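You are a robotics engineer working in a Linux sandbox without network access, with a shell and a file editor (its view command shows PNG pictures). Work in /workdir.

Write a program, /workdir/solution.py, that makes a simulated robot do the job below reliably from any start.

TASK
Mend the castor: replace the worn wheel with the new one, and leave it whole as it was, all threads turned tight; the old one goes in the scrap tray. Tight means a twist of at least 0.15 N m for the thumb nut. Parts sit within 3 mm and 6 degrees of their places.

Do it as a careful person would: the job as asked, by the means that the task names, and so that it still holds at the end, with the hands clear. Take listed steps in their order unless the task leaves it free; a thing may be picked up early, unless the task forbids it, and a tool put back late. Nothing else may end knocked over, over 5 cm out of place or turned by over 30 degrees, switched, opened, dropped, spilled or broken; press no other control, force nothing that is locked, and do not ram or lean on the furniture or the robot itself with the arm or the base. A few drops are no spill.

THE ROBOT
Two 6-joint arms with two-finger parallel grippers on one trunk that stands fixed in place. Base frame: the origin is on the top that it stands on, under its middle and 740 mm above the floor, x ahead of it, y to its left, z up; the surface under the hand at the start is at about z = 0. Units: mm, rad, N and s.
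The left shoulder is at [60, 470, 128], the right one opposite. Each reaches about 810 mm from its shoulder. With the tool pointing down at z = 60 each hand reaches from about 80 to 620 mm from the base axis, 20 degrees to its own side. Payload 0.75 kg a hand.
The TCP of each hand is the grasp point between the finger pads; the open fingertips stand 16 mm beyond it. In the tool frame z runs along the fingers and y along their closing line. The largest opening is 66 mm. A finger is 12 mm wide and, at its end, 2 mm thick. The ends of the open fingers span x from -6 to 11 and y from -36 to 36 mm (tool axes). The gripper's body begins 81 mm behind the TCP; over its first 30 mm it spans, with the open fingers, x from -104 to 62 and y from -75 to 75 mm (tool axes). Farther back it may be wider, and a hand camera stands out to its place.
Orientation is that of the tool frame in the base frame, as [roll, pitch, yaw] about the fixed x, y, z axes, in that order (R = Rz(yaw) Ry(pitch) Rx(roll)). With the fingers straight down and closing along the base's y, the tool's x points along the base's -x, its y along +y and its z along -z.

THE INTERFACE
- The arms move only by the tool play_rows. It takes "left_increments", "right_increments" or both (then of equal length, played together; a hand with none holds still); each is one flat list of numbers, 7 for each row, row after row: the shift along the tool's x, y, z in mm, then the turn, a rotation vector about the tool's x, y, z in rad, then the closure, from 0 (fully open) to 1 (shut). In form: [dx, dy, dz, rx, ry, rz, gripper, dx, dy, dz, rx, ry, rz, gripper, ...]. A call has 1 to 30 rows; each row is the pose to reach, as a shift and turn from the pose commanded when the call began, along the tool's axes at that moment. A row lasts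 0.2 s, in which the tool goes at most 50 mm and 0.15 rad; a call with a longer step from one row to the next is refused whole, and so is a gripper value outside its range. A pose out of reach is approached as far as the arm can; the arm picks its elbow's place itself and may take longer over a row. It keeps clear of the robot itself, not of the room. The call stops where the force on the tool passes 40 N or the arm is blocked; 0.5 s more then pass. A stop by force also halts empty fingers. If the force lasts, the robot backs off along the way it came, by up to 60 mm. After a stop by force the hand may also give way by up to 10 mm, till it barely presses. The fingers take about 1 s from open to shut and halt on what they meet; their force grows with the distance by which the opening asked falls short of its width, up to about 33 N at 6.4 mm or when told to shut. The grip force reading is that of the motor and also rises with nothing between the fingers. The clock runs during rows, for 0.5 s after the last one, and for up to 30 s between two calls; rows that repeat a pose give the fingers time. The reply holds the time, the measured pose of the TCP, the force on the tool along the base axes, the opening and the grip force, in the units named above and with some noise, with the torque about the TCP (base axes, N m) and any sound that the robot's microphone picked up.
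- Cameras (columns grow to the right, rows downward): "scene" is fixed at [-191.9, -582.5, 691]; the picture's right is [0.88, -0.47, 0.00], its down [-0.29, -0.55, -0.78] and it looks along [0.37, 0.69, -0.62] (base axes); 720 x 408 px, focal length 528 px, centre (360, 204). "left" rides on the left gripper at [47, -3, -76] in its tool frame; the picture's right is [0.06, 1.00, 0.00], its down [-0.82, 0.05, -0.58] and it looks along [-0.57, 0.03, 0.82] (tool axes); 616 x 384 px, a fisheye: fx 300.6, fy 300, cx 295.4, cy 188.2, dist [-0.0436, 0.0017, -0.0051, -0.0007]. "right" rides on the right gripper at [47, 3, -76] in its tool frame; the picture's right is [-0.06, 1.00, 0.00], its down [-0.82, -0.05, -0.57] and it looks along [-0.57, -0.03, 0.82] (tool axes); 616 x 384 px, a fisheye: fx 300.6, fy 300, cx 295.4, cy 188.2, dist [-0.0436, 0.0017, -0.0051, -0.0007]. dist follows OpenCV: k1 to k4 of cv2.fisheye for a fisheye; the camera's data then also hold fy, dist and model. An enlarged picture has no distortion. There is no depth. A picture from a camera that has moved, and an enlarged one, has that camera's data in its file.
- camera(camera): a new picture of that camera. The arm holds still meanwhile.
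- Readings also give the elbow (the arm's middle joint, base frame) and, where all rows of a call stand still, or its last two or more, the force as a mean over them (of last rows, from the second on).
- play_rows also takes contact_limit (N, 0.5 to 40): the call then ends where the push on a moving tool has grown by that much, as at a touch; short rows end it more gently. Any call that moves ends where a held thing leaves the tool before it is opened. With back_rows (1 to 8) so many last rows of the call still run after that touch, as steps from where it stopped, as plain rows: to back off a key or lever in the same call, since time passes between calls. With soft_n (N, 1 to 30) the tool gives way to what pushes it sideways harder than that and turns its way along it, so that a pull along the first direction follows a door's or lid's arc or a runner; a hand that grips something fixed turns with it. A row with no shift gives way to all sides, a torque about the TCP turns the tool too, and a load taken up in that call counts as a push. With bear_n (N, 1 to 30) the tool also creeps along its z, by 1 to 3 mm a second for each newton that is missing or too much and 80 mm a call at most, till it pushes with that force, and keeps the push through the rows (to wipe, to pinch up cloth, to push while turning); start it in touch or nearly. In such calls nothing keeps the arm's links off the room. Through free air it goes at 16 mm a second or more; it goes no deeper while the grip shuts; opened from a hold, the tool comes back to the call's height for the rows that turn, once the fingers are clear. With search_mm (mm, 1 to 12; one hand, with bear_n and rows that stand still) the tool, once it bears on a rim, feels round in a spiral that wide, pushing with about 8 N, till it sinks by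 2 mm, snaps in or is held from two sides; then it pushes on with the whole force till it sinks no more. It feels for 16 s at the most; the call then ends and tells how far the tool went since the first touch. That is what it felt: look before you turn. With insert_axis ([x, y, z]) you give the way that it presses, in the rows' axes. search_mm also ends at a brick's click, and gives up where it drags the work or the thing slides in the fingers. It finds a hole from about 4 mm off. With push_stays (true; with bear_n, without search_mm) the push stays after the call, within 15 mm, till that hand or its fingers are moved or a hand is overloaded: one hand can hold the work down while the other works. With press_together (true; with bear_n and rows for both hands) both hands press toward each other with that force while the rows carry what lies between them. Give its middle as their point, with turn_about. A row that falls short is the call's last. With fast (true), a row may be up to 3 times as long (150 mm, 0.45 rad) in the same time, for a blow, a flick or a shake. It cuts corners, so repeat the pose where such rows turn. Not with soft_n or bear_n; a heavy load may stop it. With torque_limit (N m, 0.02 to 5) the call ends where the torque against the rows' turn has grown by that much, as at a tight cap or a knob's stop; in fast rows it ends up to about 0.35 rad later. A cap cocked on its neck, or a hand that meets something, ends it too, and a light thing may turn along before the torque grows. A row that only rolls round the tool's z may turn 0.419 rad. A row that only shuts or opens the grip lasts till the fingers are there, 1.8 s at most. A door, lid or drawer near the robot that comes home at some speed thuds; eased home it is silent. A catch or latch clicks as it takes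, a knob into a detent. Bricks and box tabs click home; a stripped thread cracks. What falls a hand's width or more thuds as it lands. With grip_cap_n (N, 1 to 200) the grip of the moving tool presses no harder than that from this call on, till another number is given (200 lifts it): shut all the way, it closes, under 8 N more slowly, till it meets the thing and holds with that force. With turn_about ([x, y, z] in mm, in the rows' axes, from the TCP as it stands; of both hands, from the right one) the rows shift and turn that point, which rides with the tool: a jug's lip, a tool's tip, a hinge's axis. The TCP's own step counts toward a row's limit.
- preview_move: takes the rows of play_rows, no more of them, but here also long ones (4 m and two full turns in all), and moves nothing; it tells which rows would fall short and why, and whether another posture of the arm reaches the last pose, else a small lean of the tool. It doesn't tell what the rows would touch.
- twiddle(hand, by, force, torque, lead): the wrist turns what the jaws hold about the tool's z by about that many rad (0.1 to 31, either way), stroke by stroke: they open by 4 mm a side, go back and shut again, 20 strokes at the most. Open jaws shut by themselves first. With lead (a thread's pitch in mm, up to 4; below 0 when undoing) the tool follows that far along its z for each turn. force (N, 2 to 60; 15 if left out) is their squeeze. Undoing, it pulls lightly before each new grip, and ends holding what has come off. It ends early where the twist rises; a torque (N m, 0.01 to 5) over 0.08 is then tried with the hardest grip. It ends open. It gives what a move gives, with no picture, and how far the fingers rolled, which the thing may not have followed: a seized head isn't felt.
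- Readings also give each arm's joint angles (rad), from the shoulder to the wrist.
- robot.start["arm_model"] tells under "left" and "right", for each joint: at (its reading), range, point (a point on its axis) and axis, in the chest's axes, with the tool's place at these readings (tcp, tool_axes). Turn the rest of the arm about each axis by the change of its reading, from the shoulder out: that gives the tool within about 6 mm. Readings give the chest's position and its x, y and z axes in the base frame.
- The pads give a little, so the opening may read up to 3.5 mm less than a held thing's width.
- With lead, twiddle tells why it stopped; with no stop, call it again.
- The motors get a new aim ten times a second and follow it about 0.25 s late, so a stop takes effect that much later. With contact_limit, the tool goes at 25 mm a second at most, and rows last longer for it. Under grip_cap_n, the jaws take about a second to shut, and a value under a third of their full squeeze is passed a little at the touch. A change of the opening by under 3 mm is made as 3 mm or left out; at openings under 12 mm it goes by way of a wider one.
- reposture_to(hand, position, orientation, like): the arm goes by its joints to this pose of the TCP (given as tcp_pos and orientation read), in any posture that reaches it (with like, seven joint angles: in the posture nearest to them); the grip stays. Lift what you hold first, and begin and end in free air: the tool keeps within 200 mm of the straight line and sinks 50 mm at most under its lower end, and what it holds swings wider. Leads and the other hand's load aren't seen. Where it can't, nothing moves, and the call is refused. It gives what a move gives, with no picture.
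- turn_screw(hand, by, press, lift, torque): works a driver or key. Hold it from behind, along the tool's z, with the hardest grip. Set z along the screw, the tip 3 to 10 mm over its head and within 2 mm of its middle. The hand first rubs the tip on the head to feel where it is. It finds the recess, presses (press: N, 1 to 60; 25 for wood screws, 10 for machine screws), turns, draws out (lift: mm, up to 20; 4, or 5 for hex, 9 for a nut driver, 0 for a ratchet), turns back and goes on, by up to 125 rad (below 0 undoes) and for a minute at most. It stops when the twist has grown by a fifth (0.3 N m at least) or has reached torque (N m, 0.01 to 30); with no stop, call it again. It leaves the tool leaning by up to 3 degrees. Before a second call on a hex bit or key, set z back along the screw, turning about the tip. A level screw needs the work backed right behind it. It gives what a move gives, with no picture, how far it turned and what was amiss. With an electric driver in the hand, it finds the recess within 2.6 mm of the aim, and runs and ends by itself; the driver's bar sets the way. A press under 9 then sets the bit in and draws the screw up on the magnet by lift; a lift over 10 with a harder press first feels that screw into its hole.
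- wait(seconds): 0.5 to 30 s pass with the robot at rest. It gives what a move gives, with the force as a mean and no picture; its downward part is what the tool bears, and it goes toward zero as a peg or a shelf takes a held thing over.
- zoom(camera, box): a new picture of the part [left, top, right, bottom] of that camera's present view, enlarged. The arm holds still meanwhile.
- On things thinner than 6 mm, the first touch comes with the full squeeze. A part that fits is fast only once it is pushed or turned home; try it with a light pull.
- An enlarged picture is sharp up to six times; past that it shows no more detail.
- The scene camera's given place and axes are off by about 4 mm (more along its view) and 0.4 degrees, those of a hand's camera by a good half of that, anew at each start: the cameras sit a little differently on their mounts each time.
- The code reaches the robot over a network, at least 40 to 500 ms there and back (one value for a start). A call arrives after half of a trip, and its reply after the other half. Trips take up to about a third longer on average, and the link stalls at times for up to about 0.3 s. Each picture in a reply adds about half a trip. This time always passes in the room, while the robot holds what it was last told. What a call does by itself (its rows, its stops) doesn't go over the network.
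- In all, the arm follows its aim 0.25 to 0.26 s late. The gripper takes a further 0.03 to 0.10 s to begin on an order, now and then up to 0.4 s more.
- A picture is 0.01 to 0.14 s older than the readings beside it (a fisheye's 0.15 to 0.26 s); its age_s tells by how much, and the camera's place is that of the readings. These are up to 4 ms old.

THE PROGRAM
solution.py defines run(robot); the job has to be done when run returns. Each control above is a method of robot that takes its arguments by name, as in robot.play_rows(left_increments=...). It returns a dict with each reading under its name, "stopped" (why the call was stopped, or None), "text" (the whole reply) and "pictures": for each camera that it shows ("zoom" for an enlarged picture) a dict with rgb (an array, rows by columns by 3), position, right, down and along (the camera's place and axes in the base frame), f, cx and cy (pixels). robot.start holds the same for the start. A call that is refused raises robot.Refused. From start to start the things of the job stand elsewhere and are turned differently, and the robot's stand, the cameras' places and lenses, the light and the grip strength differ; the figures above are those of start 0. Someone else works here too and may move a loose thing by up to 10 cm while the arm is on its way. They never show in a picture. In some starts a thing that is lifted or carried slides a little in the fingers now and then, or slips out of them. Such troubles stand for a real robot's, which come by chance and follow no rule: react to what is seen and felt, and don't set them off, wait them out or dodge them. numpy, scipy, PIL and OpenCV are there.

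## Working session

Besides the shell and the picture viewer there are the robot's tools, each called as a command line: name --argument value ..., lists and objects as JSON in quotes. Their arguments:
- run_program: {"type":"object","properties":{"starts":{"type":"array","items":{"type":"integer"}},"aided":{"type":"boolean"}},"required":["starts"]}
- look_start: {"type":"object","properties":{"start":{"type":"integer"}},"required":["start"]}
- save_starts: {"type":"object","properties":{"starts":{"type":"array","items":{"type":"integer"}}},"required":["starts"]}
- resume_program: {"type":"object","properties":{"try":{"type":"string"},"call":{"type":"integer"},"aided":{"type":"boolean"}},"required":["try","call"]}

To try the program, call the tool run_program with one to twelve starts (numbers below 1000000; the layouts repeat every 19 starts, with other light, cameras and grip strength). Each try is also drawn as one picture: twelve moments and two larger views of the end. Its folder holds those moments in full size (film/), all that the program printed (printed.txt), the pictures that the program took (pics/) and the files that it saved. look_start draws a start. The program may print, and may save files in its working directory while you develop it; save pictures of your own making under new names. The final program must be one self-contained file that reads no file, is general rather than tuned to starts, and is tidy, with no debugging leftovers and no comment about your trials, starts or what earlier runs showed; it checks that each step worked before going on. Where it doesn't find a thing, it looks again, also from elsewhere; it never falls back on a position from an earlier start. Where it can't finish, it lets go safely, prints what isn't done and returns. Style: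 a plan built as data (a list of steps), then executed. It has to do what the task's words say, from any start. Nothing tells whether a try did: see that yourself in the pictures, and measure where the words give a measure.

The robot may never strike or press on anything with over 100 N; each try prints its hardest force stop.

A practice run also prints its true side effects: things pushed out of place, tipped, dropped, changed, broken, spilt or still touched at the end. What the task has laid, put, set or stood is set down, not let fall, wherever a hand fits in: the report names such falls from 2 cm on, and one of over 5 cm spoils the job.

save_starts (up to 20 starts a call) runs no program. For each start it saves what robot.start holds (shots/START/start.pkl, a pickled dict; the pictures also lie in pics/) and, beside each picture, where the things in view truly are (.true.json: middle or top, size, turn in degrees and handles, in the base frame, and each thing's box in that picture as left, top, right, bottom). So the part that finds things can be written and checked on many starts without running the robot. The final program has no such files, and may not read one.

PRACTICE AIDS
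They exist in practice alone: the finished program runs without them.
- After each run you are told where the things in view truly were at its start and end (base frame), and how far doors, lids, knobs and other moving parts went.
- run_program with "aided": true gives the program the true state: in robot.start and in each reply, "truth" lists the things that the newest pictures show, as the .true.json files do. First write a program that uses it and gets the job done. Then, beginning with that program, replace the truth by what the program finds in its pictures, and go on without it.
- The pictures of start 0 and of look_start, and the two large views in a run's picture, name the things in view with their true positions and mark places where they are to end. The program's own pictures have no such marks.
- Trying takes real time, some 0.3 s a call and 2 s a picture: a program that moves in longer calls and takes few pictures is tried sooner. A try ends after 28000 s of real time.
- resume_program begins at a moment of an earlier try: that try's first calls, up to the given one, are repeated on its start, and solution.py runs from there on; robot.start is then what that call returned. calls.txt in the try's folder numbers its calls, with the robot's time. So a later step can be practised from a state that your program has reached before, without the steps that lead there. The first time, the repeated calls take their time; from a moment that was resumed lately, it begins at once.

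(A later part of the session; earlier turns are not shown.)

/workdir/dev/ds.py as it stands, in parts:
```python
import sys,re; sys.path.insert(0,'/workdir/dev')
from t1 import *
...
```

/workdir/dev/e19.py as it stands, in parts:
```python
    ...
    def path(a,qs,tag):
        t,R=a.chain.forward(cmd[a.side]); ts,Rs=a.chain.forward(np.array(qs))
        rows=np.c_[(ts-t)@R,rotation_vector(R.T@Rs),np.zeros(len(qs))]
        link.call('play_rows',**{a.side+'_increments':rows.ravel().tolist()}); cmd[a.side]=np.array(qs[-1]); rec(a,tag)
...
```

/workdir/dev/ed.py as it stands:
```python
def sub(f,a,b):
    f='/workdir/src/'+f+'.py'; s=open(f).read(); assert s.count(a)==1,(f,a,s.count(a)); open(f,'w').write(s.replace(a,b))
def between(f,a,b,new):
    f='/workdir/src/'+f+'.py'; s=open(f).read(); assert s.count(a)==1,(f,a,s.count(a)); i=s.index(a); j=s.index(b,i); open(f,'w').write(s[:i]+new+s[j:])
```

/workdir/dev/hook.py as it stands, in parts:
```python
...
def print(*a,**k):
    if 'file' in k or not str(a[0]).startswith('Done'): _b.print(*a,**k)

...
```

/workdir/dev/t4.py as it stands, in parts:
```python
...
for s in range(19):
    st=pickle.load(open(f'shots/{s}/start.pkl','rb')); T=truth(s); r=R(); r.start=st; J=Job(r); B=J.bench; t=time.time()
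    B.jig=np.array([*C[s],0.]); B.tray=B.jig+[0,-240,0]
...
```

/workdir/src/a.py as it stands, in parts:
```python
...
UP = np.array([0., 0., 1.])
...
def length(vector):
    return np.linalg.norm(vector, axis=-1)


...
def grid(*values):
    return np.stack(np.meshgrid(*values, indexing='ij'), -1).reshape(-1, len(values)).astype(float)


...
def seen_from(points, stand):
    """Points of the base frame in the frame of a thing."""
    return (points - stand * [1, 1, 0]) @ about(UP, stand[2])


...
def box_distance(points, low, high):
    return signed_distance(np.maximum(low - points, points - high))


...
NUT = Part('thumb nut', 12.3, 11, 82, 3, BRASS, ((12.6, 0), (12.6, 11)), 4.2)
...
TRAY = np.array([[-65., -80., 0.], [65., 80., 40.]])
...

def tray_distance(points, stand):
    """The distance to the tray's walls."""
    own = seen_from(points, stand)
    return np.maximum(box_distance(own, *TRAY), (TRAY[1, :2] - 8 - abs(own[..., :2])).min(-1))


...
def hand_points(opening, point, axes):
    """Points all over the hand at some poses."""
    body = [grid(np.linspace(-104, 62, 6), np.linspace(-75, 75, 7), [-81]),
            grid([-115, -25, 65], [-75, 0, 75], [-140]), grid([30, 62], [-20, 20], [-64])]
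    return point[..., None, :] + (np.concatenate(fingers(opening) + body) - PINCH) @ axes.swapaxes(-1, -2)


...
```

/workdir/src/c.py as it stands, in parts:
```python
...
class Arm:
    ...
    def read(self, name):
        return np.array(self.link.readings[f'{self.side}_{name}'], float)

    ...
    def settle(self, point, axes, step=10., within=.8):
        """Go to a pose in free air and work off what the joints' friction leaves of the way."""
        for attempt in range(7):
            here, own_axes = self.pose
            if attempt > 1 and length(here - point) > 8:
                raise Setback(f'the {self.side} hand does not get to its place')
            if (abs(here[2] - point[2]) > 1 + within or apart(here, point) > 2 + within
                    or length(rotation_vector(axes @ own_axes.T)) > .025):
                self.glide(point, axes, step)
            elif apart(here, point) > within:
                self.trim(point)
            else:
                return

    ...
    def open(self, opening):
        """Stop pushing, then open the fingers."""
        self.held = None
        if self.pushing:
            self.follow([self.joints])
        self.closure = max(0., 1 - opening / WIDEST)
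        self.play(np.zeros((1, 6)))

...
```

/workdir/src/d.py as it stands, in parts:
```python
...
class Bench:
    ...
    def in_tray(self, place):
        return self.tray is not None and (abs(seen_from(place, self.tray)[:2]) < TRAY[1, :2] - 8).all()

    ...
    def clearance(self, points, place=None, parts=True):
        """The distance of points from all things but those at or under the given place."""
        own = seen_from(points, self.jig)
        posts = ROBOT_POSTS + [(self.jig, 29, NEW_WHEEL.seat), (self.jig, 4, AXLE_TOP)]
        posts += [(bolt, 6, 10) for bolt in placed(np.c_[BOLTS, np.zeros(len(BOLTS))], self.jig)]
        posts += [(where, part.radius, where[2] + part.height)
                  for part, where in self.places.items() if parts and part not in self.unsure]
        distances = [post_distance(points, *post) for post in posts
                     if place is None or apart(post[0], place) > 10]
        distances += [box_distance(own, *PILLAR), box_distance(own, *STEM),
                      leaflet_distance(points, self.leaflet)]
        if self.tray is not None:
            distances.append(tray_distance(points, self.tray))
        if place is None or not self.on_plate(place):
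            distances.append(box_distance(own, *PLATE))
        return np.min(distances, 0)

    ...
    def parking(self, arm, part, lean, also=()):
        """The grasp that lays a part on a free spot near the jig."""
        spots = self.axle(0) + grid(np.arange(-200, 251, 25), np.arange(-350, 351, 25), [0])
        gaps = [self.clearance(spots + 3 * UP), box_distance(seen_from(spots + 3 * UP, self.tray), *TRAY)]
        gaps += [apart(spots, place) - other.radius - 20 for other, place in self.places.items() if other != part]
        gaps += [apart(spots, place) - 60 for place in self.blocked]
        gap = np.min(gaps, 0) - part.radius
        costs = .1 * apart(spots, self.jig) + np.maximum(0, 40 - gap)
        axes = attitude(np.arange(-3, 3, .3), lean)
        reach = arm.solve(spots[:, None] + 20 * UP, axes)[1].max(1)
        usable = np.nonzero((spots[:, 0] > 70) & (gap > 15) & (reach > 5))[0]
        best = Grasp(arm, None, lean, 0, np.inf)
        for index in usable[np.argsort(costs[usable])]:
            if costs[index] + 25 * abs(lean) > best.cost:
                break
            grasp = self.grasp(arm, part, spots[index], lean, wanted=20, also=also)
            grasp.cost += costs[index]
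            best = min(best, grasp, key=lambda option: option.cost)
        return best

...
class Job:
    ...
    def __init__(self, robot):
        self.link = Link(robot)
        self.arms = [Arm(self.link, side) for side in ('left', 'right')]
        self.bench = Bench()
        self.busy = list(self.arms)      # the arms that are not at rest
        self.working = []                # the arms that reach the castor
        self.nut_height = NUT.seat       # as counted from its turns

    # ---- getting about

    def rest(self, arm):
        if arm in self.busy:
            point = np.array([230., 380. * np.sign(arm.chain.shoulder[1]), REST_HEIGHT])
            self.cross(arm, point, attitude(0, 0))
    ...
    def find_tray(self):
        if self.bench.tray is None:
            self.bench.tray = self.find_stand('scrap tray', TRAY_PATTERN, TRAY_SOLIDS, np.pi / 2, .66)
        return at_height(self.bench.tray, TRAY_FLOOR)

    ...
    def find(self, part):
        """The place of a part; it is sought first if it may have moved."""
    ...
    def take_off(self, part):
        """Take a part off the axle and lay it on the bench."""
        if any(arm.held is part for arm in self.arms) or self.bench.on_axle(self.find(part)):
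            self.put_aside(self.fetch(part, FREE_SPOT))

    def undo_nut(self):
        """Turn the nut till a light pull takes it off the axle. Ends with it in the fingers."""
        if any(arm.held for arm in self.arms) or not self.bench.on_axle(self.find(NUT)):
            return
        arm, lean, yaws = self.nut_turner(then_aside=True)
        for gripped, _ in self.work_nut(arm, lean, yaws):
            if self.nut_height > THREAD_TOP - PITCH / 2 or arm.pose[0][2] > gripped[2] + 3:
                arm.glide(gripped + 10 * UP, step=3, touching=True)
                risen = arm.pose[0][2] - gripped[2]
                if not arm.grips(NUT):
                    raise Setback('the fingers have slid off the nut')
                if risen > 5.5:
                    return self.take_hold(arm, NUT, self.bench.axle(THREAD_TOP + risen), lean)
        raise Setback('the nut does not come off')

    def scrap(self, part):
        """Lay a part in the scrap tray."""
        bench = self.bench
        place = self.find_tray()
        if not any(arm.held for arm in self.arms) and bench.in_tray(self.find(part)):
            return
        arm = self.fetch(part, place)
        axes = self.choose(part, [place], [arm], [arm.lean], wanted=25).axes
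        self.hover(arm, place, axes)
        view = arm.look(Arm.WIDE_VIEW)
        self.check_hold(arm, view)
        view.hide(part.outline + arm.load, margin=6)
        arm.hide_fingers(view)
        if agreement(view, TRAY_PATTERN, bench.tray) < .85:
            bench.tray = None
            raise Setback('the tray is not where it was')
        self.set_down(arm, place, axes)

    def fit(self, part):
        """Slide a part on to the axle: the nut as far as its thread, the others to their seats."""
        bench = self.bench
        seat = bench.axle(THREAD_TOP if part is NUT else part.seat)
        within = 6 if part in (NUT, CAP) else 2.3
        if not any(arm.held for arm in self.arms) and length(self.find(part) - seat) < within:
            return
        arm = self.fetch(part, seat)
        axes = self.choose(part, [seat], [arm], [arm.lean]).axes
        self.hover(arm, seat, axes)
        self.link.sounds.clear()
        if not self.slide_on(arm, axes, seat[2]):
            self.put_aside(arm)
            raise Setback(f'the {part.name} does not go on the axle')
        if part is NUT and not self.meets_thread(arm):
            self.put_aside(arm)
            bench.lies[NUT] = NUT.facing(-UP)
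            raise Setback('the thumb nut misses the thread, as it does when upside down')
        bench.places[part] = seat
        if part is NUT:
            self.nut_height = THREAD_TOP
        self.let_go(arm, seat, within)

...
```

run_program --starts '[0,6,18,3,7,10,11,14]' --aided true

```text
start 0: the program ran to its end; ended at 1060 s after 531 calls; force stops 0; side effects: castor wheel on the floor; picture: runs/039_start0/film.png
truly, at the start (base frame, mm): new wheel middle [163.0, 166.0, 11.0], turned 142.0 degrees; hub cap middle [190.0, 30.0, 87.0], turned -90.0 degrees; worn wheel middle [190.0, 30.0, 63.0], turned -90.0 degrees; scrap tray top [190.0, -210.0, 4.0], turned -90.0 degrees; leaflet middle [426.0, 137.0, 133.0], turned -84.0 degrees; scrap tray middle [190.0, -210.0, 20.0], turned -90.0 degrees
truly, at the end (base frame, mm): new wheel middle [100.0, 730.0, -711.0], turned 165.0 degrees; spacer middle [162.0, 108.0, 4.0], turned 48.0 degrees; thumb nut middle [216.0, 255.0, 6.0], turned -72.0 degrees; hub cap middle [265.0, 154.0, 13.0], turned -159.0 degrees; worn wheel middle [183.0, -210.0, 15.0], turned 0.0 degrees; scrap tray top [190.0, -217.0, 4.0], turned -91.0 degrees; scrap tray middle [190.0, -217.0, 20.0], turned -91.0 degrees; leaflet middle [426.0, 137.0, 133.0], turned -84.0 degrees
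Setback (take off the spacer): the spacer is no longer in the fingers
Setback (put the worn wheel in the scrap tray): the worn wheel is no longer in the fingers
Setback (fit the new wheel): the new wheel is no longer in the fingers
Setback (fit the new wheel): the new wheel is nowhere to be seen
Setback (fit the new wheel): the new wheel is nowhere to be seen
Setback (fit the new wheel): the new wheel is nowhere to be seen
Setback (fit the new wheel): the new wheel is nowhere to be seen
Setback (fit the new wheel): the new wheel is nowhere to be seen
Setback (fit the new wheel): the new wheel is nowhere to be seen
Setback (fit the new wheel): the new wheel is nowhere to be seen
Not done: fit the new wheel; fit the spacer; put the thumb nut on the axle; turn the thumb nut tight; put the cap on; press the cap home; take the hands clear
calls 531 robot time 1059.7 real 493

start 6: the program ran to its end; ended at 1241 s after 539 calls; force stops 1, the hardest at 45 N; side effects: none; picture: runs/039_start6/film.png
truly, at the start (base frame, mm): new wheel middle [124.0, 211.0, 11.0], turned 132.0 degrees; hub cap middle [140.0, 30.0, 87.0], turned -90.0 degrees; worn wheel middle [140.0, 30.0, 63.0], turned -90.0 degrees; scrap tray top [140.0, -210.0, 4.0], turned -90.0 degrees; leaflet middle [444.0, 54.0, 133.0], turned -84.0 degrees; scrap tray middle [140.0, -210.0, 20.0], turned -90.0 degrees
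truly, at the end (base frame, mm): new wheel middle [139.0, 30.0, 63.0], turned 132.0 degrees; hub cap middle [140.0, 30.0, 87.0], turned 13.0 degrees; worn wheel middle [142.0, -211.0, 15.0], turned -22.0 degrees; scrap tray top [140.0, -210.0, 4.0], turned -90.0 degrees; scrap tray middle [140.0, -210.0, 20.0], turned -90.0 degrees
Setback (take off the cap): the cap is no longer in the fingers
Setback (lay the thumb nut aside): the thumb nut is no longer in the fingers
Setback (put the worn wheel in the scrap tray): the worn wheel is no longer in the fingers
Setback (fit the spacer): the spacer is no longer in the fingers
Setback (fit the spacer): the left hand was stopped on its way
Setback (fit the spacer): the spacer does not go on the axle
The thumb nut has taken a twist of 0.36 N m
Setback (put the cap on): the left hand was stopped on its way
Setback (put the cap on): the left hand does not get to its place
calls 539 robot time 1240.9 real 603

start 18: the program ran to its end; ended at 706 s after 387 calls; force stops 5, the hardest at 53 N; side effects: none; picture: runs/039_start18/film.png
truly, at the start (base frame, mm): new wheel middle [293.0, 73.0, 11.0], turned -154.0 degrees; hub cap middle [240.0, -70.0, 87.0], turned -90.0 degrees; worn wheel middle [240.0, -70.0, 63.0], turned -90.0 degrees; scrap tray top [240.0, -310.0, 4.0], turned -90.0 degrees; scrap tray middle [240.0, -310.0, 20.0], turned -90.0 degrees; leaflet middle [516.0, -105.0, 133.0], turned -79.0 degrees
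truly, at the end (base frame, mm): 
Setback (take off the cap): the cap is no longer in the fingers
Setback (lay the thumb nut aside): the thumb nut is no longer in the fingers
Setback (put the worn wheel in the scrap tray): the worn wheel is no longer in the fingers
Setback (fit the new wheel): the new wheel is no longer in the fingers
Setback (fit the spacer): the spacer is no longer in the fingers
Setback (put the thumb nut on the axle): the thumb nut misses the thread, as it does when upside down
Setback (put the thumb nut on the axle): the right hand was stopped on its way
Setback (put the thumb nut on the axle): the right hand was stopped on its way
Setback (put the thumb nut on the axle): the right hand was stopped on its way
Setback (put the thumb nut on the axle): the right hand does not get to its place
Setback (put the thumb nut on the axle): the right hand was stopped on its way
Setback (put the thumb nut on the axle): the right hand does not get to its place
Setback (put the thumb nut on the axle): the right hand was stopped on its way
Not done: put the thumb nut on the axle; turn the thumb nut tight; put the cap on; press the cap home; take the hands clear
calls 387 robot time 706.0 real 377

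start 3: the program ran to its end; ended at 718 s after 392 calls; force stops 0; side effects: none; picture: runs/039_start3/film.png
truly, at the start (base frame, mm): new wheel middle [212.0, 132.0, 11.0], turned -49.0 degrees; hub cap middle [240.0, -20.0, 87.0], turned -90.0 degrees; worn wheel middle [240.0, -20.0, 63.0], turned -90.0 degrees; scrap tray top [240.0, -260.0, 4.0], turned -90.0 degrees; leaflet middle [497.0, 86.0, 133.0], turned -77.0 degrees; scrap tray middle [240.0, -260.0, 20.0], turned -90.0 degrees
truly, at the end (base frame, mm): new wheel middle [240.0, -20.0, 63.0], turned 114.0 degrees; hub cap middle [240.0, -20.0, 87.0], turned -146.0 degrees; worn wheel middle [240.0, -257.0, 15.0], turned 17.0 degrees; scrap tray top [240.0, -262.0, 4.0], turned -91.0 degrees; scrap tray middle [240.0, -262.0, 20.0], turned -91.0 degrees
Setback (take off the cap): the cap is no longer in the fingers
Setback (lay the thumb nut aside): the thumb nut is no longer in the fingers
Setback (take off the spacer): the spacer is no longer in the fingers
Setback (put the worn wheel in the scrap tray): the worn wheel is no longer in the fingers
Setback (fit the new wheel): the new wheel is no longer in the fingers
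The thumb nut has taken a twist of 0.36 N m
calls 392 robot time 717.5 real 362

start 7: the program ran to its end; ended at 1170 s after 558 calls; force stops 0; side effects: none; picture: runs/039_start7/film.png
truly, at the start (base frame, mm): new wheel middle [31.0, 116.0, 11.0], turned -52.0 degrees; hub cap middle [140.0, 30.0, 87.0], turned -90.0 degrees; worn wheel middle [140.0, 30.0, 63.0], turned -90.0 degrees; scrap tray top [140.0, -210.0, 4.0], turned -90.0 degrees; leaflet middle [383.0, 57.0, 133.0], turned -83.0 degrees; scrap tray middle [140.0, -210.0, 20.0], turned -90.0 degrees
truly, at the end (base frame, mm): new wheel middle [-71.0, 193.0, 11.0], turned 46.0 degrees; spacer middle [114.0, 205.0, 4.0], turned -108.0 degrees; thumb nut middle [147.0, 126.0, 6.0], turned -129.0 degrees; hub cap middle [107.0, 305.0, 19.0], turned 158.0 degrees; worn wheel middle [141.0, -210.0, 15.0], turned 8.0 degrees; scrap tray top [140.0, -211.0, 4.0], turned -90.0 degrees; scrap tray middle [140.0, -211.0, 20.0], turned -90.0 degrees; leaflet middle [383.0, 57.0, 133.0], turned -83.0 degrees
Setback (take off the cap): the cap is no longer in the fingers
Setback (lay the thumb nut aside): the thumb nut is no longer in the fingers
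Setback (put the worn wheel in the scrap tray): the worn wheel is no longer in the fingers
Setback (fit the new wheel): the new wheel is no longer in the fingers
Setback (fit the new wheel): the new wheel is nowhere to be seen
Setback (fit the new wheel): the new wheel is nowhere to be seen
Setback (fit the new wheel): the new wheel is nowhere to be seen
Setback (fit the new wheel): the new wheel is nowhere to be seen
Setback (fit the new wheel): the new wheel is nowhere to be seen
Setback (fit the new wheel): the new wheel is nowhere to be seen
Setback (fit the new wheel): the new wheel is nowhere to be seen
Not done: fit the new wheel; fit the spacer; put the thumb nut on the axle; turn the thumb nut tight; put the cap on; press the cap home; take the hands clear
calls 558 robot time 1170.0 real 531

start 10: the program ran to its end; ended at 656 s after 391 calls; force stops 0; side effects: none; picture: runs/039_start10/film.png
truly, at the start (base frame, mm): new wheel middle [196.0, 232.0, 11.0], turned -168.0 degrees; hub cap middle [240.0, -20.0, 87.0], turned -90.0 degrees; worn wheel middle [240.0, -20.0, 63.0], turned -90.0 degrees; scrap tray top [240.0, -260.0, 4.0], turned -90.0 degrees; scrap tray middle [240.0, -260.0, 20.0], turned -90.0 degrees; leaflet middle [561.0, -37.0, 133.0], turned -92.0 degrees
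truly, at the end (base frame, mm): new wheel middle [240.0, -20.0, 63.0], turned -169.0 degrees; hub cap middle [240.0, -20.0, 87.0], turned -37.0 degrees; worn wheel middle [240.0, -263.0, 15.0], turned -29.0 degrees; scrap tray top [240.0, -260.0, 4.0], turned -90.0 degrees; scrap tray middle [240.0, -260.0, 20.0], turned -90.0 degrees
Setback (take off the cap): the cap is no longer in the fingers
Setback (lay the thumb nut aside): the thumb nut is no longer in the fingers
Setback (take off the spacer): the spacer is no longer in the fingers
Setback (put the worn wheel in the scrap tray): the worn wheel is no longer in the fingers
The thumb nut has taken a twist of 0.31 N m
Setback (put the cap on): the cap does not lie as it was expected to
calls 391 robot time 655.6 real 336

start 11: the program ran to its end; ended at 931 s after 556 calls; force stops 0; side effects: none; picture: runs/039_start11/film.png
truly, at the start (base frame, mm): new wheel middle [193.0, 264.0, 11.0], turned 133.0 degrees; hub cap middle [190.0, -20.0, 87.0], turned -90.0 degrees; worn wheel middle [190.0, -20.0, 63.0], turned -90.0 degrees; scrap tray top [190.0, -260.0, 4.0], turned -90.0 degrees; leaflet middle [459.0, 33.0, 133.0], turned -94.0 degrees; scrap tray middle [190.0, -260.0, 20.0], turned -90.0 degrees
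truly, at the end (base frame, mm): new wheel middle [190.0, -19.0, 63.0], turned 129.0 degrees; hub cap middle [190.0, -20.0, 89.0], turned 69.0 degrees; worn wheel middle [188.0, -263.0, 15.0], turned -34.0 degrees; scrap tray top [190.0, -260.0, 4.0], turned -90.0 degrees; scrap tray middle [190.0, -260.0, 20.0], turned -90.0 degrees
Setback (undo the thumb nut): the thumb nut is no longer in the fingers
Setback (put the worn wheel in the scrap tray): the worn wheel is no longer in the fingers
Setback (fit the new wheel): the new wheel is no longer in the fingers
Setback (fit the spacer): the spacer is no longer in the fingers
Setback (put the thumb nut on the axle): the thumb nut is no longer in the fingers
Setback (put the thumb nut on the axle): the thumb nut misses the thread, as it does when upside down
The thumb nut has taken a twist of 0.40 N m
Setback (put the cap on): the cap is no longer in the fingers
calls 556 robot time 931.2 real 474

start 14: the program ran to its end; ended at 863 s after 476 calls; force stops 0; side effects: castor worn was dropped, not set down; picture: runs/039_start14/film.png
truly, at the start (base frame, mm): new wheel middle [278.0, -69.0, 11.0], turned -64.0 degrees; hub cap middle [240.0, 30.0, 87.0], turned -90.0 degrees; worn wheel middle [240.0, 30.0, 63.0], turned -90.0 degrees; scrap tray top [240.0, -210.0, 4.0], turned -90.0 degrees; scrap tray middle [240.0, -210.0, 20.0], turned -90.0 degrees; leaflet middle [527.0, -64.0, 133.0], turned -99.0 degrees
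truly, at the end (base frame, mm): new wheel middle [240.0, 30.0, 63.0], turned -99.0 degrees; hub cap middle [240.0, 30.0, 89.0], turned -87.0 degrees; worn wheel middle [249.0, -256.0, 15.0], turned -90.0 degrees; scrap tray top [240.0, -210.0, 4.0], turned -90.0 degrees; scrap tray middle [240.0, -210.0, 20.0], turned -90.0 degrees
Setback (lay the thumb nut aside): the thumb nut is no longer in the fingers
Setback (put the worn wheel in the scrap tray): the worn wheel is no longer in the fingers
Setback (fit the spacer): the spacer is no longer in the fingers
Setback (put the thumb nut on the axle): the thumb nut does not lie as it was expected to
Setback (put the thumb nut on the axle): the thumb nut misses the thread, as it does when upside down
The thumb nut has taken a twist of 0.47 N m
Setback (put the cap on): the cap is no longer in the fingers
calls 476 robot time 862.5 real 421
```

```bash
cd /workdir; grep -A50 "misses the thread" runs/039_start18/log.txt | grep -v "align\|zoom" | cut -c1-230 | head -36; echo; grep -B12 -A1 "stopped on its way\|does not get" runs/039_start6/log.txt | grep -v "align\|zoom" | cut -c1-230
```

```text
!!!!! the thumb nut misses the thread, as it does when upside down
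313 572s r fetch.tip_over.pick_up.hover.cross n10 [-100.3  -48.9  135.6] y-0.90 t40.1 F[1 0 3] T0.07 w40.9
314 573s r fetch.tip_over.pick_up.open n1 [-100.3  -48.9  135.4] y-0.90 t40.1 F[0 0 3] T0.03 w40.9
     fit thumb nut from [-100.6  -48.7    0.2] to [-99.5 -49.1   0.3] tilt 0.5 sup 0.99 [((-101), (-49), 0, 180)]
316 576s r fetch.tip_over.pick_up.settle.glide n10 [-99.9 -48.2  31.8] y-0.90 t40.1 F[0 0 3] T0.04 w40.9
     fit thumb nut from [-99.5 -49.1   0.3] to [-98.9 -49.9  -0.1] tilt 1.3 sup 1.00 [((-101), (-49), 0, 180)]
318 577s r fetch.tip_over.pick_up.settle.glide n2 [-99.2 -48.7  25.9] y-0.90 t40.3 F[ 1 -1  9] T0.01 w40.9
319 578s r fetch.tip_over.pick_up.settle.glide n2 [-99.7 -49.1  26.3] y-0.90 t40.5 F[-4 -2 17] T-0.16 w40.9
320 579s r fetch.tip_over.pick_up.settle.glide n2 [-99.2 -48.9  26. ] y-0.90 t40.4 F[-5 -2 23] T-0.20 w40.9
321 580s r fetch.tip_over.pick_up.settle.glide n2 [-98.6 -48.6  24.9] y-0.90 t40.1 F[-5 -3 25] T-0.30 w40.9
322 582s r fetch.tip_over.pick_up.settle.glide n7 [-96.5 -47.   25.1] y-0.92 t40.1 F[-1 -1  3] T-0.07 w40.9 STOP 4 (right hand): the force on the tool passed its limit at 44 N (the reading
!!!!! the right hand was stopped on its way
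323 585s r lift.glide n13 [-97.8 -47.9 133.3] y-0.92 t40.0 F[ 0  2 -5] T-0.02 w40.9
324 591s r fetch.tip_over.pick_up.hover.cross n8 [-97.3 -50.1 133.7] y-0.60 t40.1 F[-4 -4 -1] T-0.05 w40.9
325 592s r fetch.tip_over.pick_up.open n1 [-97.2 -50.  133.7] y-0.60 t40.1 F[-3 -2 -1] T-0.03 w40.9
     fit thumb nut from [-98.9 -49.9  -0.1] to [-99.7 -48.7   0.1] tilt -0.0 sup 1.00 [((-101), (-49), 0, 180)]
327 594s r fetch.tip_over.pick_up.settle.glide n10 [-99.5 -48.1  32.7] y-0.60 t40.1 F[1 0 2] T0.02 w40.9
     fit thumb nut from [-99.7 -48.7   0.1] to [-99.3 -49.4  -0.1] tilt 4.5 sup 1.00 [((-101), (-49), 0, 180)]
329 596s r fetch.tip_over.pick_up.settle.glide n2 [-100.3  -48.9   23.4] y-0.60 t40.3 F[1 0 2] T0.02 w40.9
330 598s r fetch.tip_over.pick_up.settle.glide n7 [-95.8 -47.   16.3] y-0.58 t40.2 F[-2 -7 15] T0.44 w40.9
331 600s r fetch.tip_over.pick_up.settle.glide n6 [-95.7 -47.2  15.9] y-0.58 t40.1 F[ -4 -13  26] T0.83 w40.9
332 602s r fetch.tip_over.pick_up.settle.glide n5 [-95.6 -47.2  16.5] y-0.57 t40.2 F[ 0 -1  2] T0.08 w40.9 STOP 5 (right hand): the force on the tool passed its limit at 40 N (the reading
!!!!! the right hand was stopped on its way
333 605s r lift.glide n13 [-97.1 -46.9 132.9] y-0.58 t40.5 F[-1  1 -3] T-0.03 w40.9
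334 612s r fetch.tip_over.pick_up.hover.cross n11 [-97.7 -49.8 136.9] y-1.35 t40.5 F[ 3  4 -1] T-0.04 w40.9
335 612s r fetch.tip_over.pick_up.open n1 [-97.8 -49.9 136.8] y-1.35 t40.5 F[4 4 0] T-0.02 w40.9
     fit thumb nut from [-99.3 -49.4  -0.1] to [-99.2 -49.1   0.2] tilt 0.3 sup 0.96 [((-101), (-49), 0, 180)]
337 615s r fetch.tip_over.pick_up.settle.glide n10 [-99.7 -49.3  30.3] y-1.35 t39.7 F[1 0 2] T0.05 w40.9
     fit thumb nut from [-99.2 -49.1   0.2] to [-98.8 -50.4   0. ] tilt -0.5 sup 1.00 [((-101), (-49), 0, 180)]
339 617s r fetch.tip_over.pick_up.settle.glide n2 [-97.6 -49.2  25. ] y-1.35 t39.9 F[0 1 9] T0.02 w40.9
340 618s r fetch.tip_over.pick_up.settle.trim.glide n2 [-98.1 -49.2  25.4] y-1.35 t40.2 F[ 0  1 12] T-0.05 w40.9
341 619s r fetch.tip_over.pick_up.settle.glide n8 [-95.3 -46.4  28.1] y-1.37 t41.2 F[0 2 3] T0.04 w40.9 STOP 5 (right hand): the force on the tool passed its limit at 53 N (the reading
!!!!! the right hand was stopped on its way
342 622s r lift.glide n12 [-95.2 -47.5 132. ] y-1.37 t41.0 F[-1  2 -4] T-0.00 w40.9
343 629s r fetch.tip_over.pick_up.hover.cross n11 [-98.8 -50.3 134. ] y-0.60 t40.0 F[-4 -4 -1] T-0.03 w40.9
344 630s r fetch.tip_over.pick_up.open n1 [-98.8 -50.3 134. ] y-0.60 t40.0 F[-3 -4 -1] T-0.04 w40.9

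     sight spacer [69.9 79.9  0.2] top [0. 0. 1.]
246 550s l fetch.pick_up.hover.cross n12 [126.4 213.9 211.1] y-1.24 t5.6 F[-4  3 -3] T0.02 w65.8
247 553s l fetch.pick_up.hover.cross n12 [ 71.7  80.8 130.4] y-2.40 t9.1 F[-2  4  0] T0.03 w65.8
248 555s l fetch.pick_up.open n1 [ 71.7  80.2 129.9] y-2.40 t9.3 F[-1  5  0] T0.02 w45.9
     fit spacer from [69.9 79.9  0.2] to [72.4 80.6  0.1] tilt 0.1 sup 0.78 [((72), (81), 0, 28)]
250 558s l fetch.pick_up.settle.glide n10 [72.8 79.7 29.8] y-2.40 t8.8 F[1 0 3] T0.01 w45.9
     fit spacer from [72.4 80.6  0.1] to [71.3 80.8  5.2] tilt -2.7 sup 0.86 [((72), (81), 0, 28)]
252 560s l fetch.pick_up.settle.glide n2 [71.5 80.2 25.6] y-2.40 t8.5 F[0 0 2] T-0.02 w45.9
253 562s l fetch.pick_up.settle.glide n7 [72.8 79.  21.6] y-2.39 t8.5 F[-5 11 21] T-0.00 w44.2
254 564s l fetch.pick_up.settle.glide n6 [72.4 79.  21.3] y-2.39 t8.3 F[-3  4  6] T-0.04 w44.5 STOP 6 (left hand): the force on the tool passed its limit at 45 N (the readings
!!!!! the left hand was stopped on its way
255 568s l lift.glide n13 [ 72.2  80.2 132.8] y-2.39 t8.5 F[ 1 -2 -4] T0.01 w45.9
--
477 1129s l open n1 [-0.1 -0.7 90.9] y1.16 t17.9 F[ 0 -1  2] T-0.01 w40.6
478 1131s l lift.glide n7 [  0.    0.9 132.2] y1.17 t18.0 F[ 1 -2 -4] T0.02 w40.6
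     fit thumb nut from [ 0.  0. 82.] to [ 0.2 -0.2 84. ] tilt 1.4 sup 0.97 [((0), (0), 82, 0)]
===== put the cap on real 547 s
480 1135s l fetch.pick_up.hover.cross n12 [104.5 242.1 138.7] y0.48 t27.2 F[ 4 -2  0] T-0.01 w40.6
481 1138s l fetch.pick_up.hover.cross n11 [ 41.6 394.5 135.2] y0.00 t34.4 F[ 4 -2 -2] T0.02 w40.6
482 1140s l fetch.pick_up.open n1 [ 41.3 395.  135.3] y0.00 t34.4 F[ 4 -1 -1] T0.00 w54.6
     fit cap from [ 41.3 394.9   0.2] to [ 40.6 398.1   0.1] tilt 0.1 sup 0.98 [((42), (397), 0, 0)]
484 1142s l fetch.pick_up.settle.glide n9 [ 39.5 395.2  77.6] y-0.00 t34.4 F[0 0 3] T0.02 w54.6 |left hand out of reach, approached as far as the arm can: row 6 (row 6: the arm would meet the robot's body; short by 9.0 mm and 0
!!!!! the left hand was stopped on its way
485 1145s l lift.glide n8 [ 38.5 395.6 129.4] y-0.01 t34.9 F[ 1  0 -4] T-0.02 w54.6
--
497 1170s l hover.cross n16 [ 80.7 186.6 132.9] y-0.27 t34.7 F[-3  3 -1] T-0.02 w38.9 load[ 81.2 186.6 122.4] true[83 186 111 t34 y6]
498 1174s l hover.cross n15 [ -0.6   2.6 126.4] y-0.01 t34.3 F[-3  6  0] T0.01 w38.9 load[  0.    2.8 116. ] true[2 2 105 t32 y20]
     fit cap from [  0.6   2.8 116.3] to [  4.4   2.1 117.6] tilt 0.1 sup 0.57 [((2), (2), 105, 32)]
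500 1177s l slide_on.centre.settle.glide n6 [ -4.2  -1.1 116.6] y0.01 t34.1 F[ 4 -8  0] T0.03 w38.9 load[  0.2  -1.6 107.5] true[-2 -1 95 t32 y22]
501 1178s l slide_on.centre.settle.trim.glide n2 [ -5.4   0.8 116.6] y-0.00 t34.4 F[ 2 -5 -2] T0.01 w38.9 load[ -1.    0.2 107.4] true[-3 1 95 t32 y21]
     fit cap from [ -0.9   0.2 107.6] to [ -0.9   1.1 107.4] tilt -0.5 sup 0.58 [((-3), (1), 95, 32)]
503 1181s l slide_on.centre.settle.glide n8 [  3.1  -1.8 104.9] y0.02 t34.5 F[ 4  0 11] T0.02 w38.9 load[ 7.5 -1.7 95.5] true[5 -2 93 t5 y17]
504 1183s l slide_on.centre.settle.glide n6 [-3.1  0.8 87.1] y-0.01 t33.8 F[ 2 -2  3] T-0.03 w38.6 load[ 1.5  1.  77.8] true[-1 1 75 t5 y13]
!!!!! the left hand does not get to its place
505 1186s l lift.glide n11 [-10.8   0.5 130.9] y-0.02 t34.4 F[ 1 -2 -4] T0.01 w38.6 load[ -6.3   0.8 121.5] true[-9 1 119 t6 y12]
```

```bash
cd /workdir; python3 - <<'E'
import re,glob,numpy as np
R=[]
for f in glob.glob('runs/03[1-36]_start*/log.txt')+glob.glob('runs/027_start*/log.txt'):
    for l in open(f):
        if '.settle.' in l:
            m=re.search(r'F\[([^\]]*)\]',l)
            F=np.array(m.group(1).split(),float); R.append((np.linalg.norm(F),F[2],f[5:-8],l[:150]))
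R.sort(key=lambda r:-r[0]); print(len(R),np.percentile([r[0] for r in R],[50,90,99,99.9]))
for r in R[:10]: print('%.0f'%r[0],r[2],r[3].strip())
E
python3 - <<'E'
import cv2,numpy as np
d='/workdir/runs/039_start18/'
ims=[cv2.resize(cv2.imread(d+n+'.jpg'),(500,500)) for n in ('o315','o317')]+[cv2.resize(cv2.imread('/workdir/runs/039_start6/o251.jpg'),(500,500))]
cv2.imwrite('/workdir/v/x.png',np.hstack(ims))
E
grep "sight \|jig \[" runs/039_start18/log.txt
```

```text
4164 [ 3.31662479  8.94427191 13.51808885 15.52471778]
17 036_start8 52 88s r tip_over.pick_up.settle.trim.glide n2 [-125.9  -51.4    5.5] y1.51 t40.0 F[-5 -5 15] T0.14 w55.0
16 033_start113 197 368s l slide_on.centre.settle.glide n7 [ -0.6   0.5 120.7] y2.70 t8.8 F[  5 -15   2] T-0.01 w55.6 load[  0.7  -1.1 108.2] true[0 0 107 t3 y1]
16 036_start13 270 528s r fetch.pick_up.settle.glide n5 [ 2.1  0.6 96.5] y-0.61 t17.0 F[ 4 15  2] T0.01 w65.8
16 033_start116 120 254s r fetch.settle.glide n5 [ 0.7 -0.5 95.9] y-2.40 t8.7 F[ 4 15  2] T-0.01 w65.9
16 033_start100 184 416s r fetch.settle.glide n5 [ 1.8 -0.2 94.3] y-0.15 t34.6 F[ 4 15 -1] T-0.02 w66.0
15 031_start14 167 310s r slide_on.centre.settle.glide n8 [ -0.8   0.8 114.3] y0.00 t0.2 F[ 6 14  2] T-0.02 w55.9 load[  0.2   0.8 105.8] true[0 1 106 t1 y-107]
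15 032_start109 155 317s r slide_on.centre.settle.glide n5 [  0.5  -0.1 107.4] y-0.00 t0.3 F[ 6 14  0] T-0.01 w56.3 load[-0.7  0.2 98.1] true[0 0 98 t0 y-107]
15 033_start113 199 370s l slide_on.centre.settle.glide n5 [ -2.5   2.4 111.4] y2.69 t8.6 F[  5 -14   2] T-0.01 w55.6 load[-0.8  1.  98.9] true[-1 2 97 t3 y0]
15 036_start5 420 884s r slide_on.centre.settle.glide n2 [  1.9  -0.  108.2] y-0.30 t34.3 F[ 5 14 -2] T-0.00 w24.4 load[  2.9  -0.3 101.3] true[3 0 101 t180 y30]
15 033_start100 185 417s r fetch.settle.trim.glide n2 [-0.  -0.8 96.1] y-0.15 t35.1 F[ 5 14 -1] T-0.04 w66.0
     sight new wheel [ 52.8 144.2  -0. ] top [0. 0. 1.]
jig [235.7 -65.9  -0. ] tray [ 235.4 -306.7   -0. ] leaflet [ 421.7 -122.1    0.2] new [288.5  78.3  -0. ]
     sight cap [  61.1 -134.5    0.2] top [-0. -0. -1.]
     sight thumb nut [-63.3  47.4   0. ] top [0. 1. 0.]
     sight worn wheel [   4.3 -101.4    0.3] top [0. 0. 1.]
     sight new wheel [41.7 97.8  0.5] top [0. 0. 1.]
     sight spacer [-66.9 -79.6   0. ] top [0. 0. 1.]
     sight thumb nut [ 150.  -199.7    0. ] top [1.  0.3 0. ]
     sight thumb nut [-100.7   -2.4   -0.1] top [0. 0. 1.]
```

View /workdir/v/x.png

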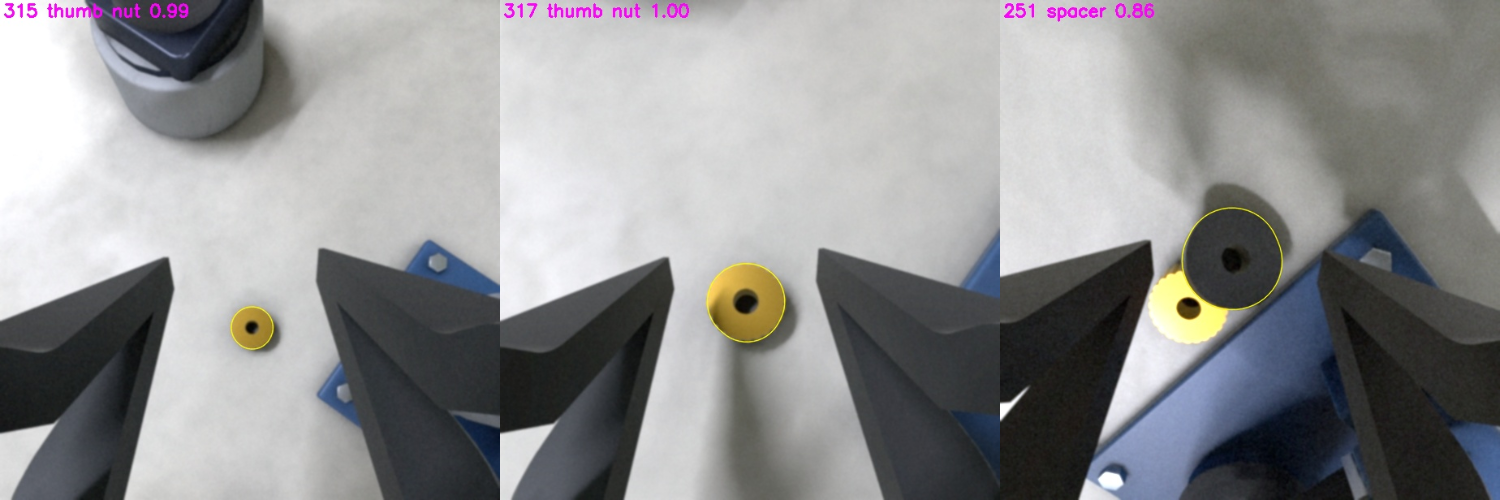

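```bash
cd /workdir; sed -i 's/J=Job(r); B=J.bench;/J=Job(r); J.working=J.arms; B=J.bench;/' dev/t4.py; python3 dev/t4.py > /tmp/t4a.txt 2>&1; cat > /tmp/e12.py <<'E'
import sys; sys.path.insert(0,'/workdir/dev')
from ed import *
sub('a','''            grid([-115, -25, 65], [-75, 0, 75], [-140]), grid''','''            grid([-115, -25, 65], [-75, 0, 75], [-110, -140]), grid''')
sub('a','''def tray_distance(points, stand):
    """The distance to the tray's walls."""
    own = seen_from(points, stand)
    return np.maximum(box_distance(own, *TRAY), (TRAY[1, :2] - 8 - abs(own[..., :2])).min(-1))
''','''def tray_distance(points, stand, hollow=False):
    """The distance to the tray as a block or, with hollow, to its walls."""
    own = seen_from(points, stand)
    within = (TRAY[1, :2] - 8 - abs(own[..., :2])).min(-1) if hollow else -np.inf
    return np.maximum(box_distance(own, *TRAY), within)
''')
sub('d','''            distances.append(tray_distance(points, self.tray))''','''            distances.append(tray_distance(points, self.tray, place is not None and self.in_tray(place)))''')
sub('d','''        gaps = [self.clearance(spots + 3 * UP), box_distance(seen_from(spots + 3 * UP, self.tray), *TRAY)]
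''','''        gaps = [self.clearance(spots + 3 * UP)]
''')
sub('c','''            if attempt > 1 and length(here - point) > 8:
''','''            if attempt > 1 and length(here - point) > 8 or attempt and self.read('wrist_force')[2] > 20:
''')
sub('d','''        """Lay a part in the scrap tray."""
        bench = self.bench
        place = self.find_tray()
        if not any(arm.held for arm in self.arms) and bench.in_tray(self.find(part)):
            return
''','''        """Lay a part in the scrap tray. If it has slipped in there, it is once taken up and laid down anew."""
        bench = self.bench
        place = self.find_tray()
        if not self.carrying and bench.in_tray(self.find(part)):
            if self.relaid:
                return
            self.relaid = True
''')
sub('d','''        self.nut_height = NUT.seat       # as counted from its turns
''','''        self.nut_height = NUT.seat       # as counted from its turns
        self.relaid = False              # whether a hand has gone for a part in the tray

    @property
    def carrying(self):
        return [arm.held for arm in self.arms if arm.held]
''')
sub('d','if any(arm.held is part for arm in self.arms) or','if part in self.carrying or')
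sub('d','if any(arm.held for arm in self.arms) or not','if self.carrying or not')
sub('d','if not any(arm.held for arm in self.arms) and length','if not self.carrying and length')
E
python3 /tmp/e12.py; python3 dev/t4.py > /tmp/t4b.txt 2>&1; sed 's/ [0-9.]*s$//' /tmp/t4a.txt > /tmp/a; sed 's/ [0-9.]*s$//' /tmp/t4b.txt > /tmp/b; diff /tmp/a /tmp/b | cut -c1-260; head -19 /tmp/b | cut -c1-260
```

```text
1c1
< 0 cal l0.15/0.0(4) r0.15/-0.6(8) l0.00/0.0(0) >75,125(23) turn l0.00 -2.7..1.7 >25,225(23) l0.00/0.0(0) >-50,275(30) W r0.15/0.0(4)>r0.15/0.0(24) new l0.00/0.0(0) spa l0.00/-0.9(2) thu l0.00/0.0(0) cap l0.00/-1.2(2)
---
> 0 cal l0.15/0.0(4) r0.15/-0.6(8) l0.00/0.0(0) >75,125(23) turn l0.00 -2.7..1.7 >25,225(23) l0.00/0.0(0) >-50,275(31) W r0.15/0.0(4)>r0.15/0.0(24) new l0.00/0.0(0) spa l0.00/-0.9(2) thu l0.00/0.0(0) cap l0.00/-1.2(2)
0 cal l0.15/0.0(4) r0.15/-0.6(8) l0.00/0.0(0) >75,125(23) turn l0.00 -2.7..1.7 >25,225(23) l0.00/0.0(0) >-50,275(31) W r0.15/0.0(4)>r0.15/0.0(24) new l0.00/0.0(0) spa l0.00/-0.9(2) thu l0.00/0.0(0) cap l0.00/-1.2(2)
1 cal l0.30/0.1(8) r0.45/-0.3(12) l0.30/0.0(8) >-50,125(21) turn l0.30 -0.7..1.3 >-50,225(31) l0.30/0.0(8) >150,200(34) W r0.30/0.0(8)>r0.30/0.0(28) new l0.30/0.0(8) spa l0.30/0.4(8) thu l0.30/0.0(8) cap l0.30/0.0(8)
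2 cal l0.00/0.0(0) r0.45/-1.2(14) l0.00/0.0(0) >0,125(12) turn l0.00 -2.6..1.8 >100,125(20) l0.15/0.0(4) >-100,50(17) W r0.15/-2.4(25)>r0.15/0.0(24) new l0.00/0.0(0) spa l0.15/0.4(5) thu l0.00/-1.5(3) cap l0.00/0.0(0)
3 cal l0.15/1.1(6) r0.00/0.0(0) r0.00/0.0(0) >125,-125(18) turn r0.00 -1.8..2.6 >-75,-100(15) l0.00/0.0(0) >75,125(15) W r0.00/0.0(0)>r0.00/0.0(20) new l0.00/0.0(0) spa l0.00/0.0(0) thu r0.00/0.0(0) cap r0.00/0.0(0)
4 cal l0.15/1.1(6) r0.00/0.0(0) l0.00/0.0(0) >0,125(12) turn l0.00 -2.7..1.7 >-75,175(21) l0.00/0.0(0) >0,225(22) W r0.00/0.0(0)>r0.00/0.0(20) new r0.30/-0.4(14) spa l0.00/0.0(0) thu l0.00/0.0(0) cap l0.00/0.0(0)
5 cal l0.45/0.3(14) r0.60/-0.3(51) l0.45/0.0(11) >0,125(24) turn l0.45 -0.5..1.0 >150,125(34) l0.45/0.0(11) >200,200(40) W r0.60/-0.3(16)>r0.60/0.0(35) new l0.45/0.0(11) spa l0.45/0.0(11) thu l0.45/1.1(13) cap l0.45/0.0(11)
6 cal l0.30/0.1(8) r0.45/-0.3(12) r0.30/0.0(8) >125,-125(28) turn l0.30 -0.7..1.3 >75,125(22) l0.30/0.0(8) >125,200(34) W r0.30/0.0(8)>r0.30/0.0(28) new l0.30/0.0(8) spa l0.30/1.2(10) thu l0.30/0.0(8) cap r0.30/-1.1(10)
7 cal l0.30/0.1(8) r0.45/-0.3(12) l0.30/0.0(8) >0,125(20) turn l0.30 -0.7..1.3 >-50,200(30) l0.30/0.0(8) >50,225(33) W r0.30/0.0(8)>r0.30/0.0(28) new l0.60/0.4(29) spa l0.30/0.9(9) thu l0.30/0.0(8) cap l0.30/0.0(8)
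8 cal l0.60/1.6(22) r0.00/0.0(0) r0.00/0.0(0) >-125,-50(14) turn r0.00 -1.9..2.5 >-100,50(12) r0.00/0.0(0) >-125,-150(20) W r0.00/0.0(0)>r0.00/0.0(21) new r0.15/-1.5(7) spa r0.00/0.0(0) thu r0.00/0.1(0) cap r0.00/0.0(0)
9 cal l0.45/0.1(12) r0.30/-0.3(11) l0.30/0.0(8) >50,125(25) turn r0.30 -1.2..0.7 >100,-125(30) r0.30/0.0(8) >0,-100(35) W r0.30/0.0(8)>r0.30/0.0(28) new l0.30/0.0(8) spa r0.30/-0.9(9) thu r0.30/-1.6(11) cap l0.30/1.2(10)
10 cal l0.15/1.1(6) r0.00/0.0(0) l0.00/0.0(0) >0,125(12) turn l0.00 -2.7..1.7 >100,125(16) r0.00/0.0(0) >125,-125(18) W r0.00/0.0(0)>r0.00/0.0(21) new l0.00/0.0(0) spa r0.00/0.0(0) thu l0.00/0.0(0) cap l0.00/0.0(0)
11 cal l0.15/0.4(5) r0.15/0.0(4) l0.15/0.0(4) >0,125(16) turn l0.00 -2.8..1.6 >100,125(16) l0.15/0.0(4) >-75,200(25) W r0.00/0.0(0)>r0.00/0.0(20) new l0.15/0.0(4) spa l0.15/0.0(4) thu l0.00/0.0(0) cap l0.15/0.0(4)
12 cal l0.00/0.0(0) r0.30/-1.3(10) l0.00/0.0(0) >0,125(12) turn l0.00 -2.6..1.8 >-100,50(12) l0.00/0.0(0) >-100,150(18) W r0.15/-2.9(9)>r0.15/0.0(24) new l0.00/0.0(0) spa l0.00/0.0(0) thu l0.00/0.1(0) cap l0.00/0.0(0)
13 cal l0.00/0.0(0) r0.45/-0.9(13) l0.15/0.0(4) >-75,125(18) turn l0.00 -2.7..1.7 >-25,225(24) l0.00/0.0(0) >50,-100(28) W r0.30/-0.6(9)>r0.30/0.0(28) new l0.00/0.0(0) spa l0.00/-0.1(0) thu l0.00/0.3(1) cap l0.15/0.0(4)
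14 cal l0.00/0.0(0) r0.15/-1.3(6) l0.00/0.0(0) >0,125(12) turn l0.00 -2.6..1.8 >100,125(16) l0.00/0.0(0) >-100,175(20) W r0.00/0.0(0)>r0.00/0.0(20) new r0.00/-0.9(2) spa l0.00/0.0(0) thu l0.00/0.0(0) cap l0.00/0.0(0)
15 cal l0.15/1.1(6) r0.00/0.0(0) l0.00/0.0(0) >0,125(12) turn l0.00 -2.7..1.7 >-75,175(21) l0.00/0.0(0) >0,225(22) W r0.00/0.0(0)>r0.00/0.0(20) new l0.00/0.0(0) spa l0.00/0.0(0) thu l0.00/0.0(0) cap l0.00/0.0(0)
16 cal l0.30/0.1(8) r0.45/-0.3(12) l0.30/0.0(8) >0,125(20) turn l0.30 -0.7..1.3 >150,100(29) l0.30/0.0(8) >-25,225(30) W r0.30/0.0(8)>r0.30/0.0(28) new l0.30/0.0(8) spa l0.30/0.0(8) thu l0.30/1.3(10) cap l0.30/0.0(8)
17 cal l0.45/1.5(14) r0.00/0.0(0) r0.00/0.0(0) >-125,-50(14) turn r0.00 -1.9..2.5 >100,-125(19) r0.00/0.0(0) >-125,-150(20) W r0.00/0.0(0)>r0.00/0.0(20) new r0.00/0.1(0) spa r0.00/0.0(0) thu r0.00/0.0(0) cap r0.00/0.0(0)
18 cal l0.45/1.1(13) r0.00/0.0(0) r0.00/0.0(0) >125,-125(20) turn r0.00 -1.8..2.6 >-75,-100(15) r0.00/0.0(0) >125,-225(26) W r0.00/0.0(0)>r0.00/0.0(20) new r0.30/-2.7(13) spa r0.00/0.0(0) thu r0.00/0.0(0) cap r0.00/0.1(0)
```

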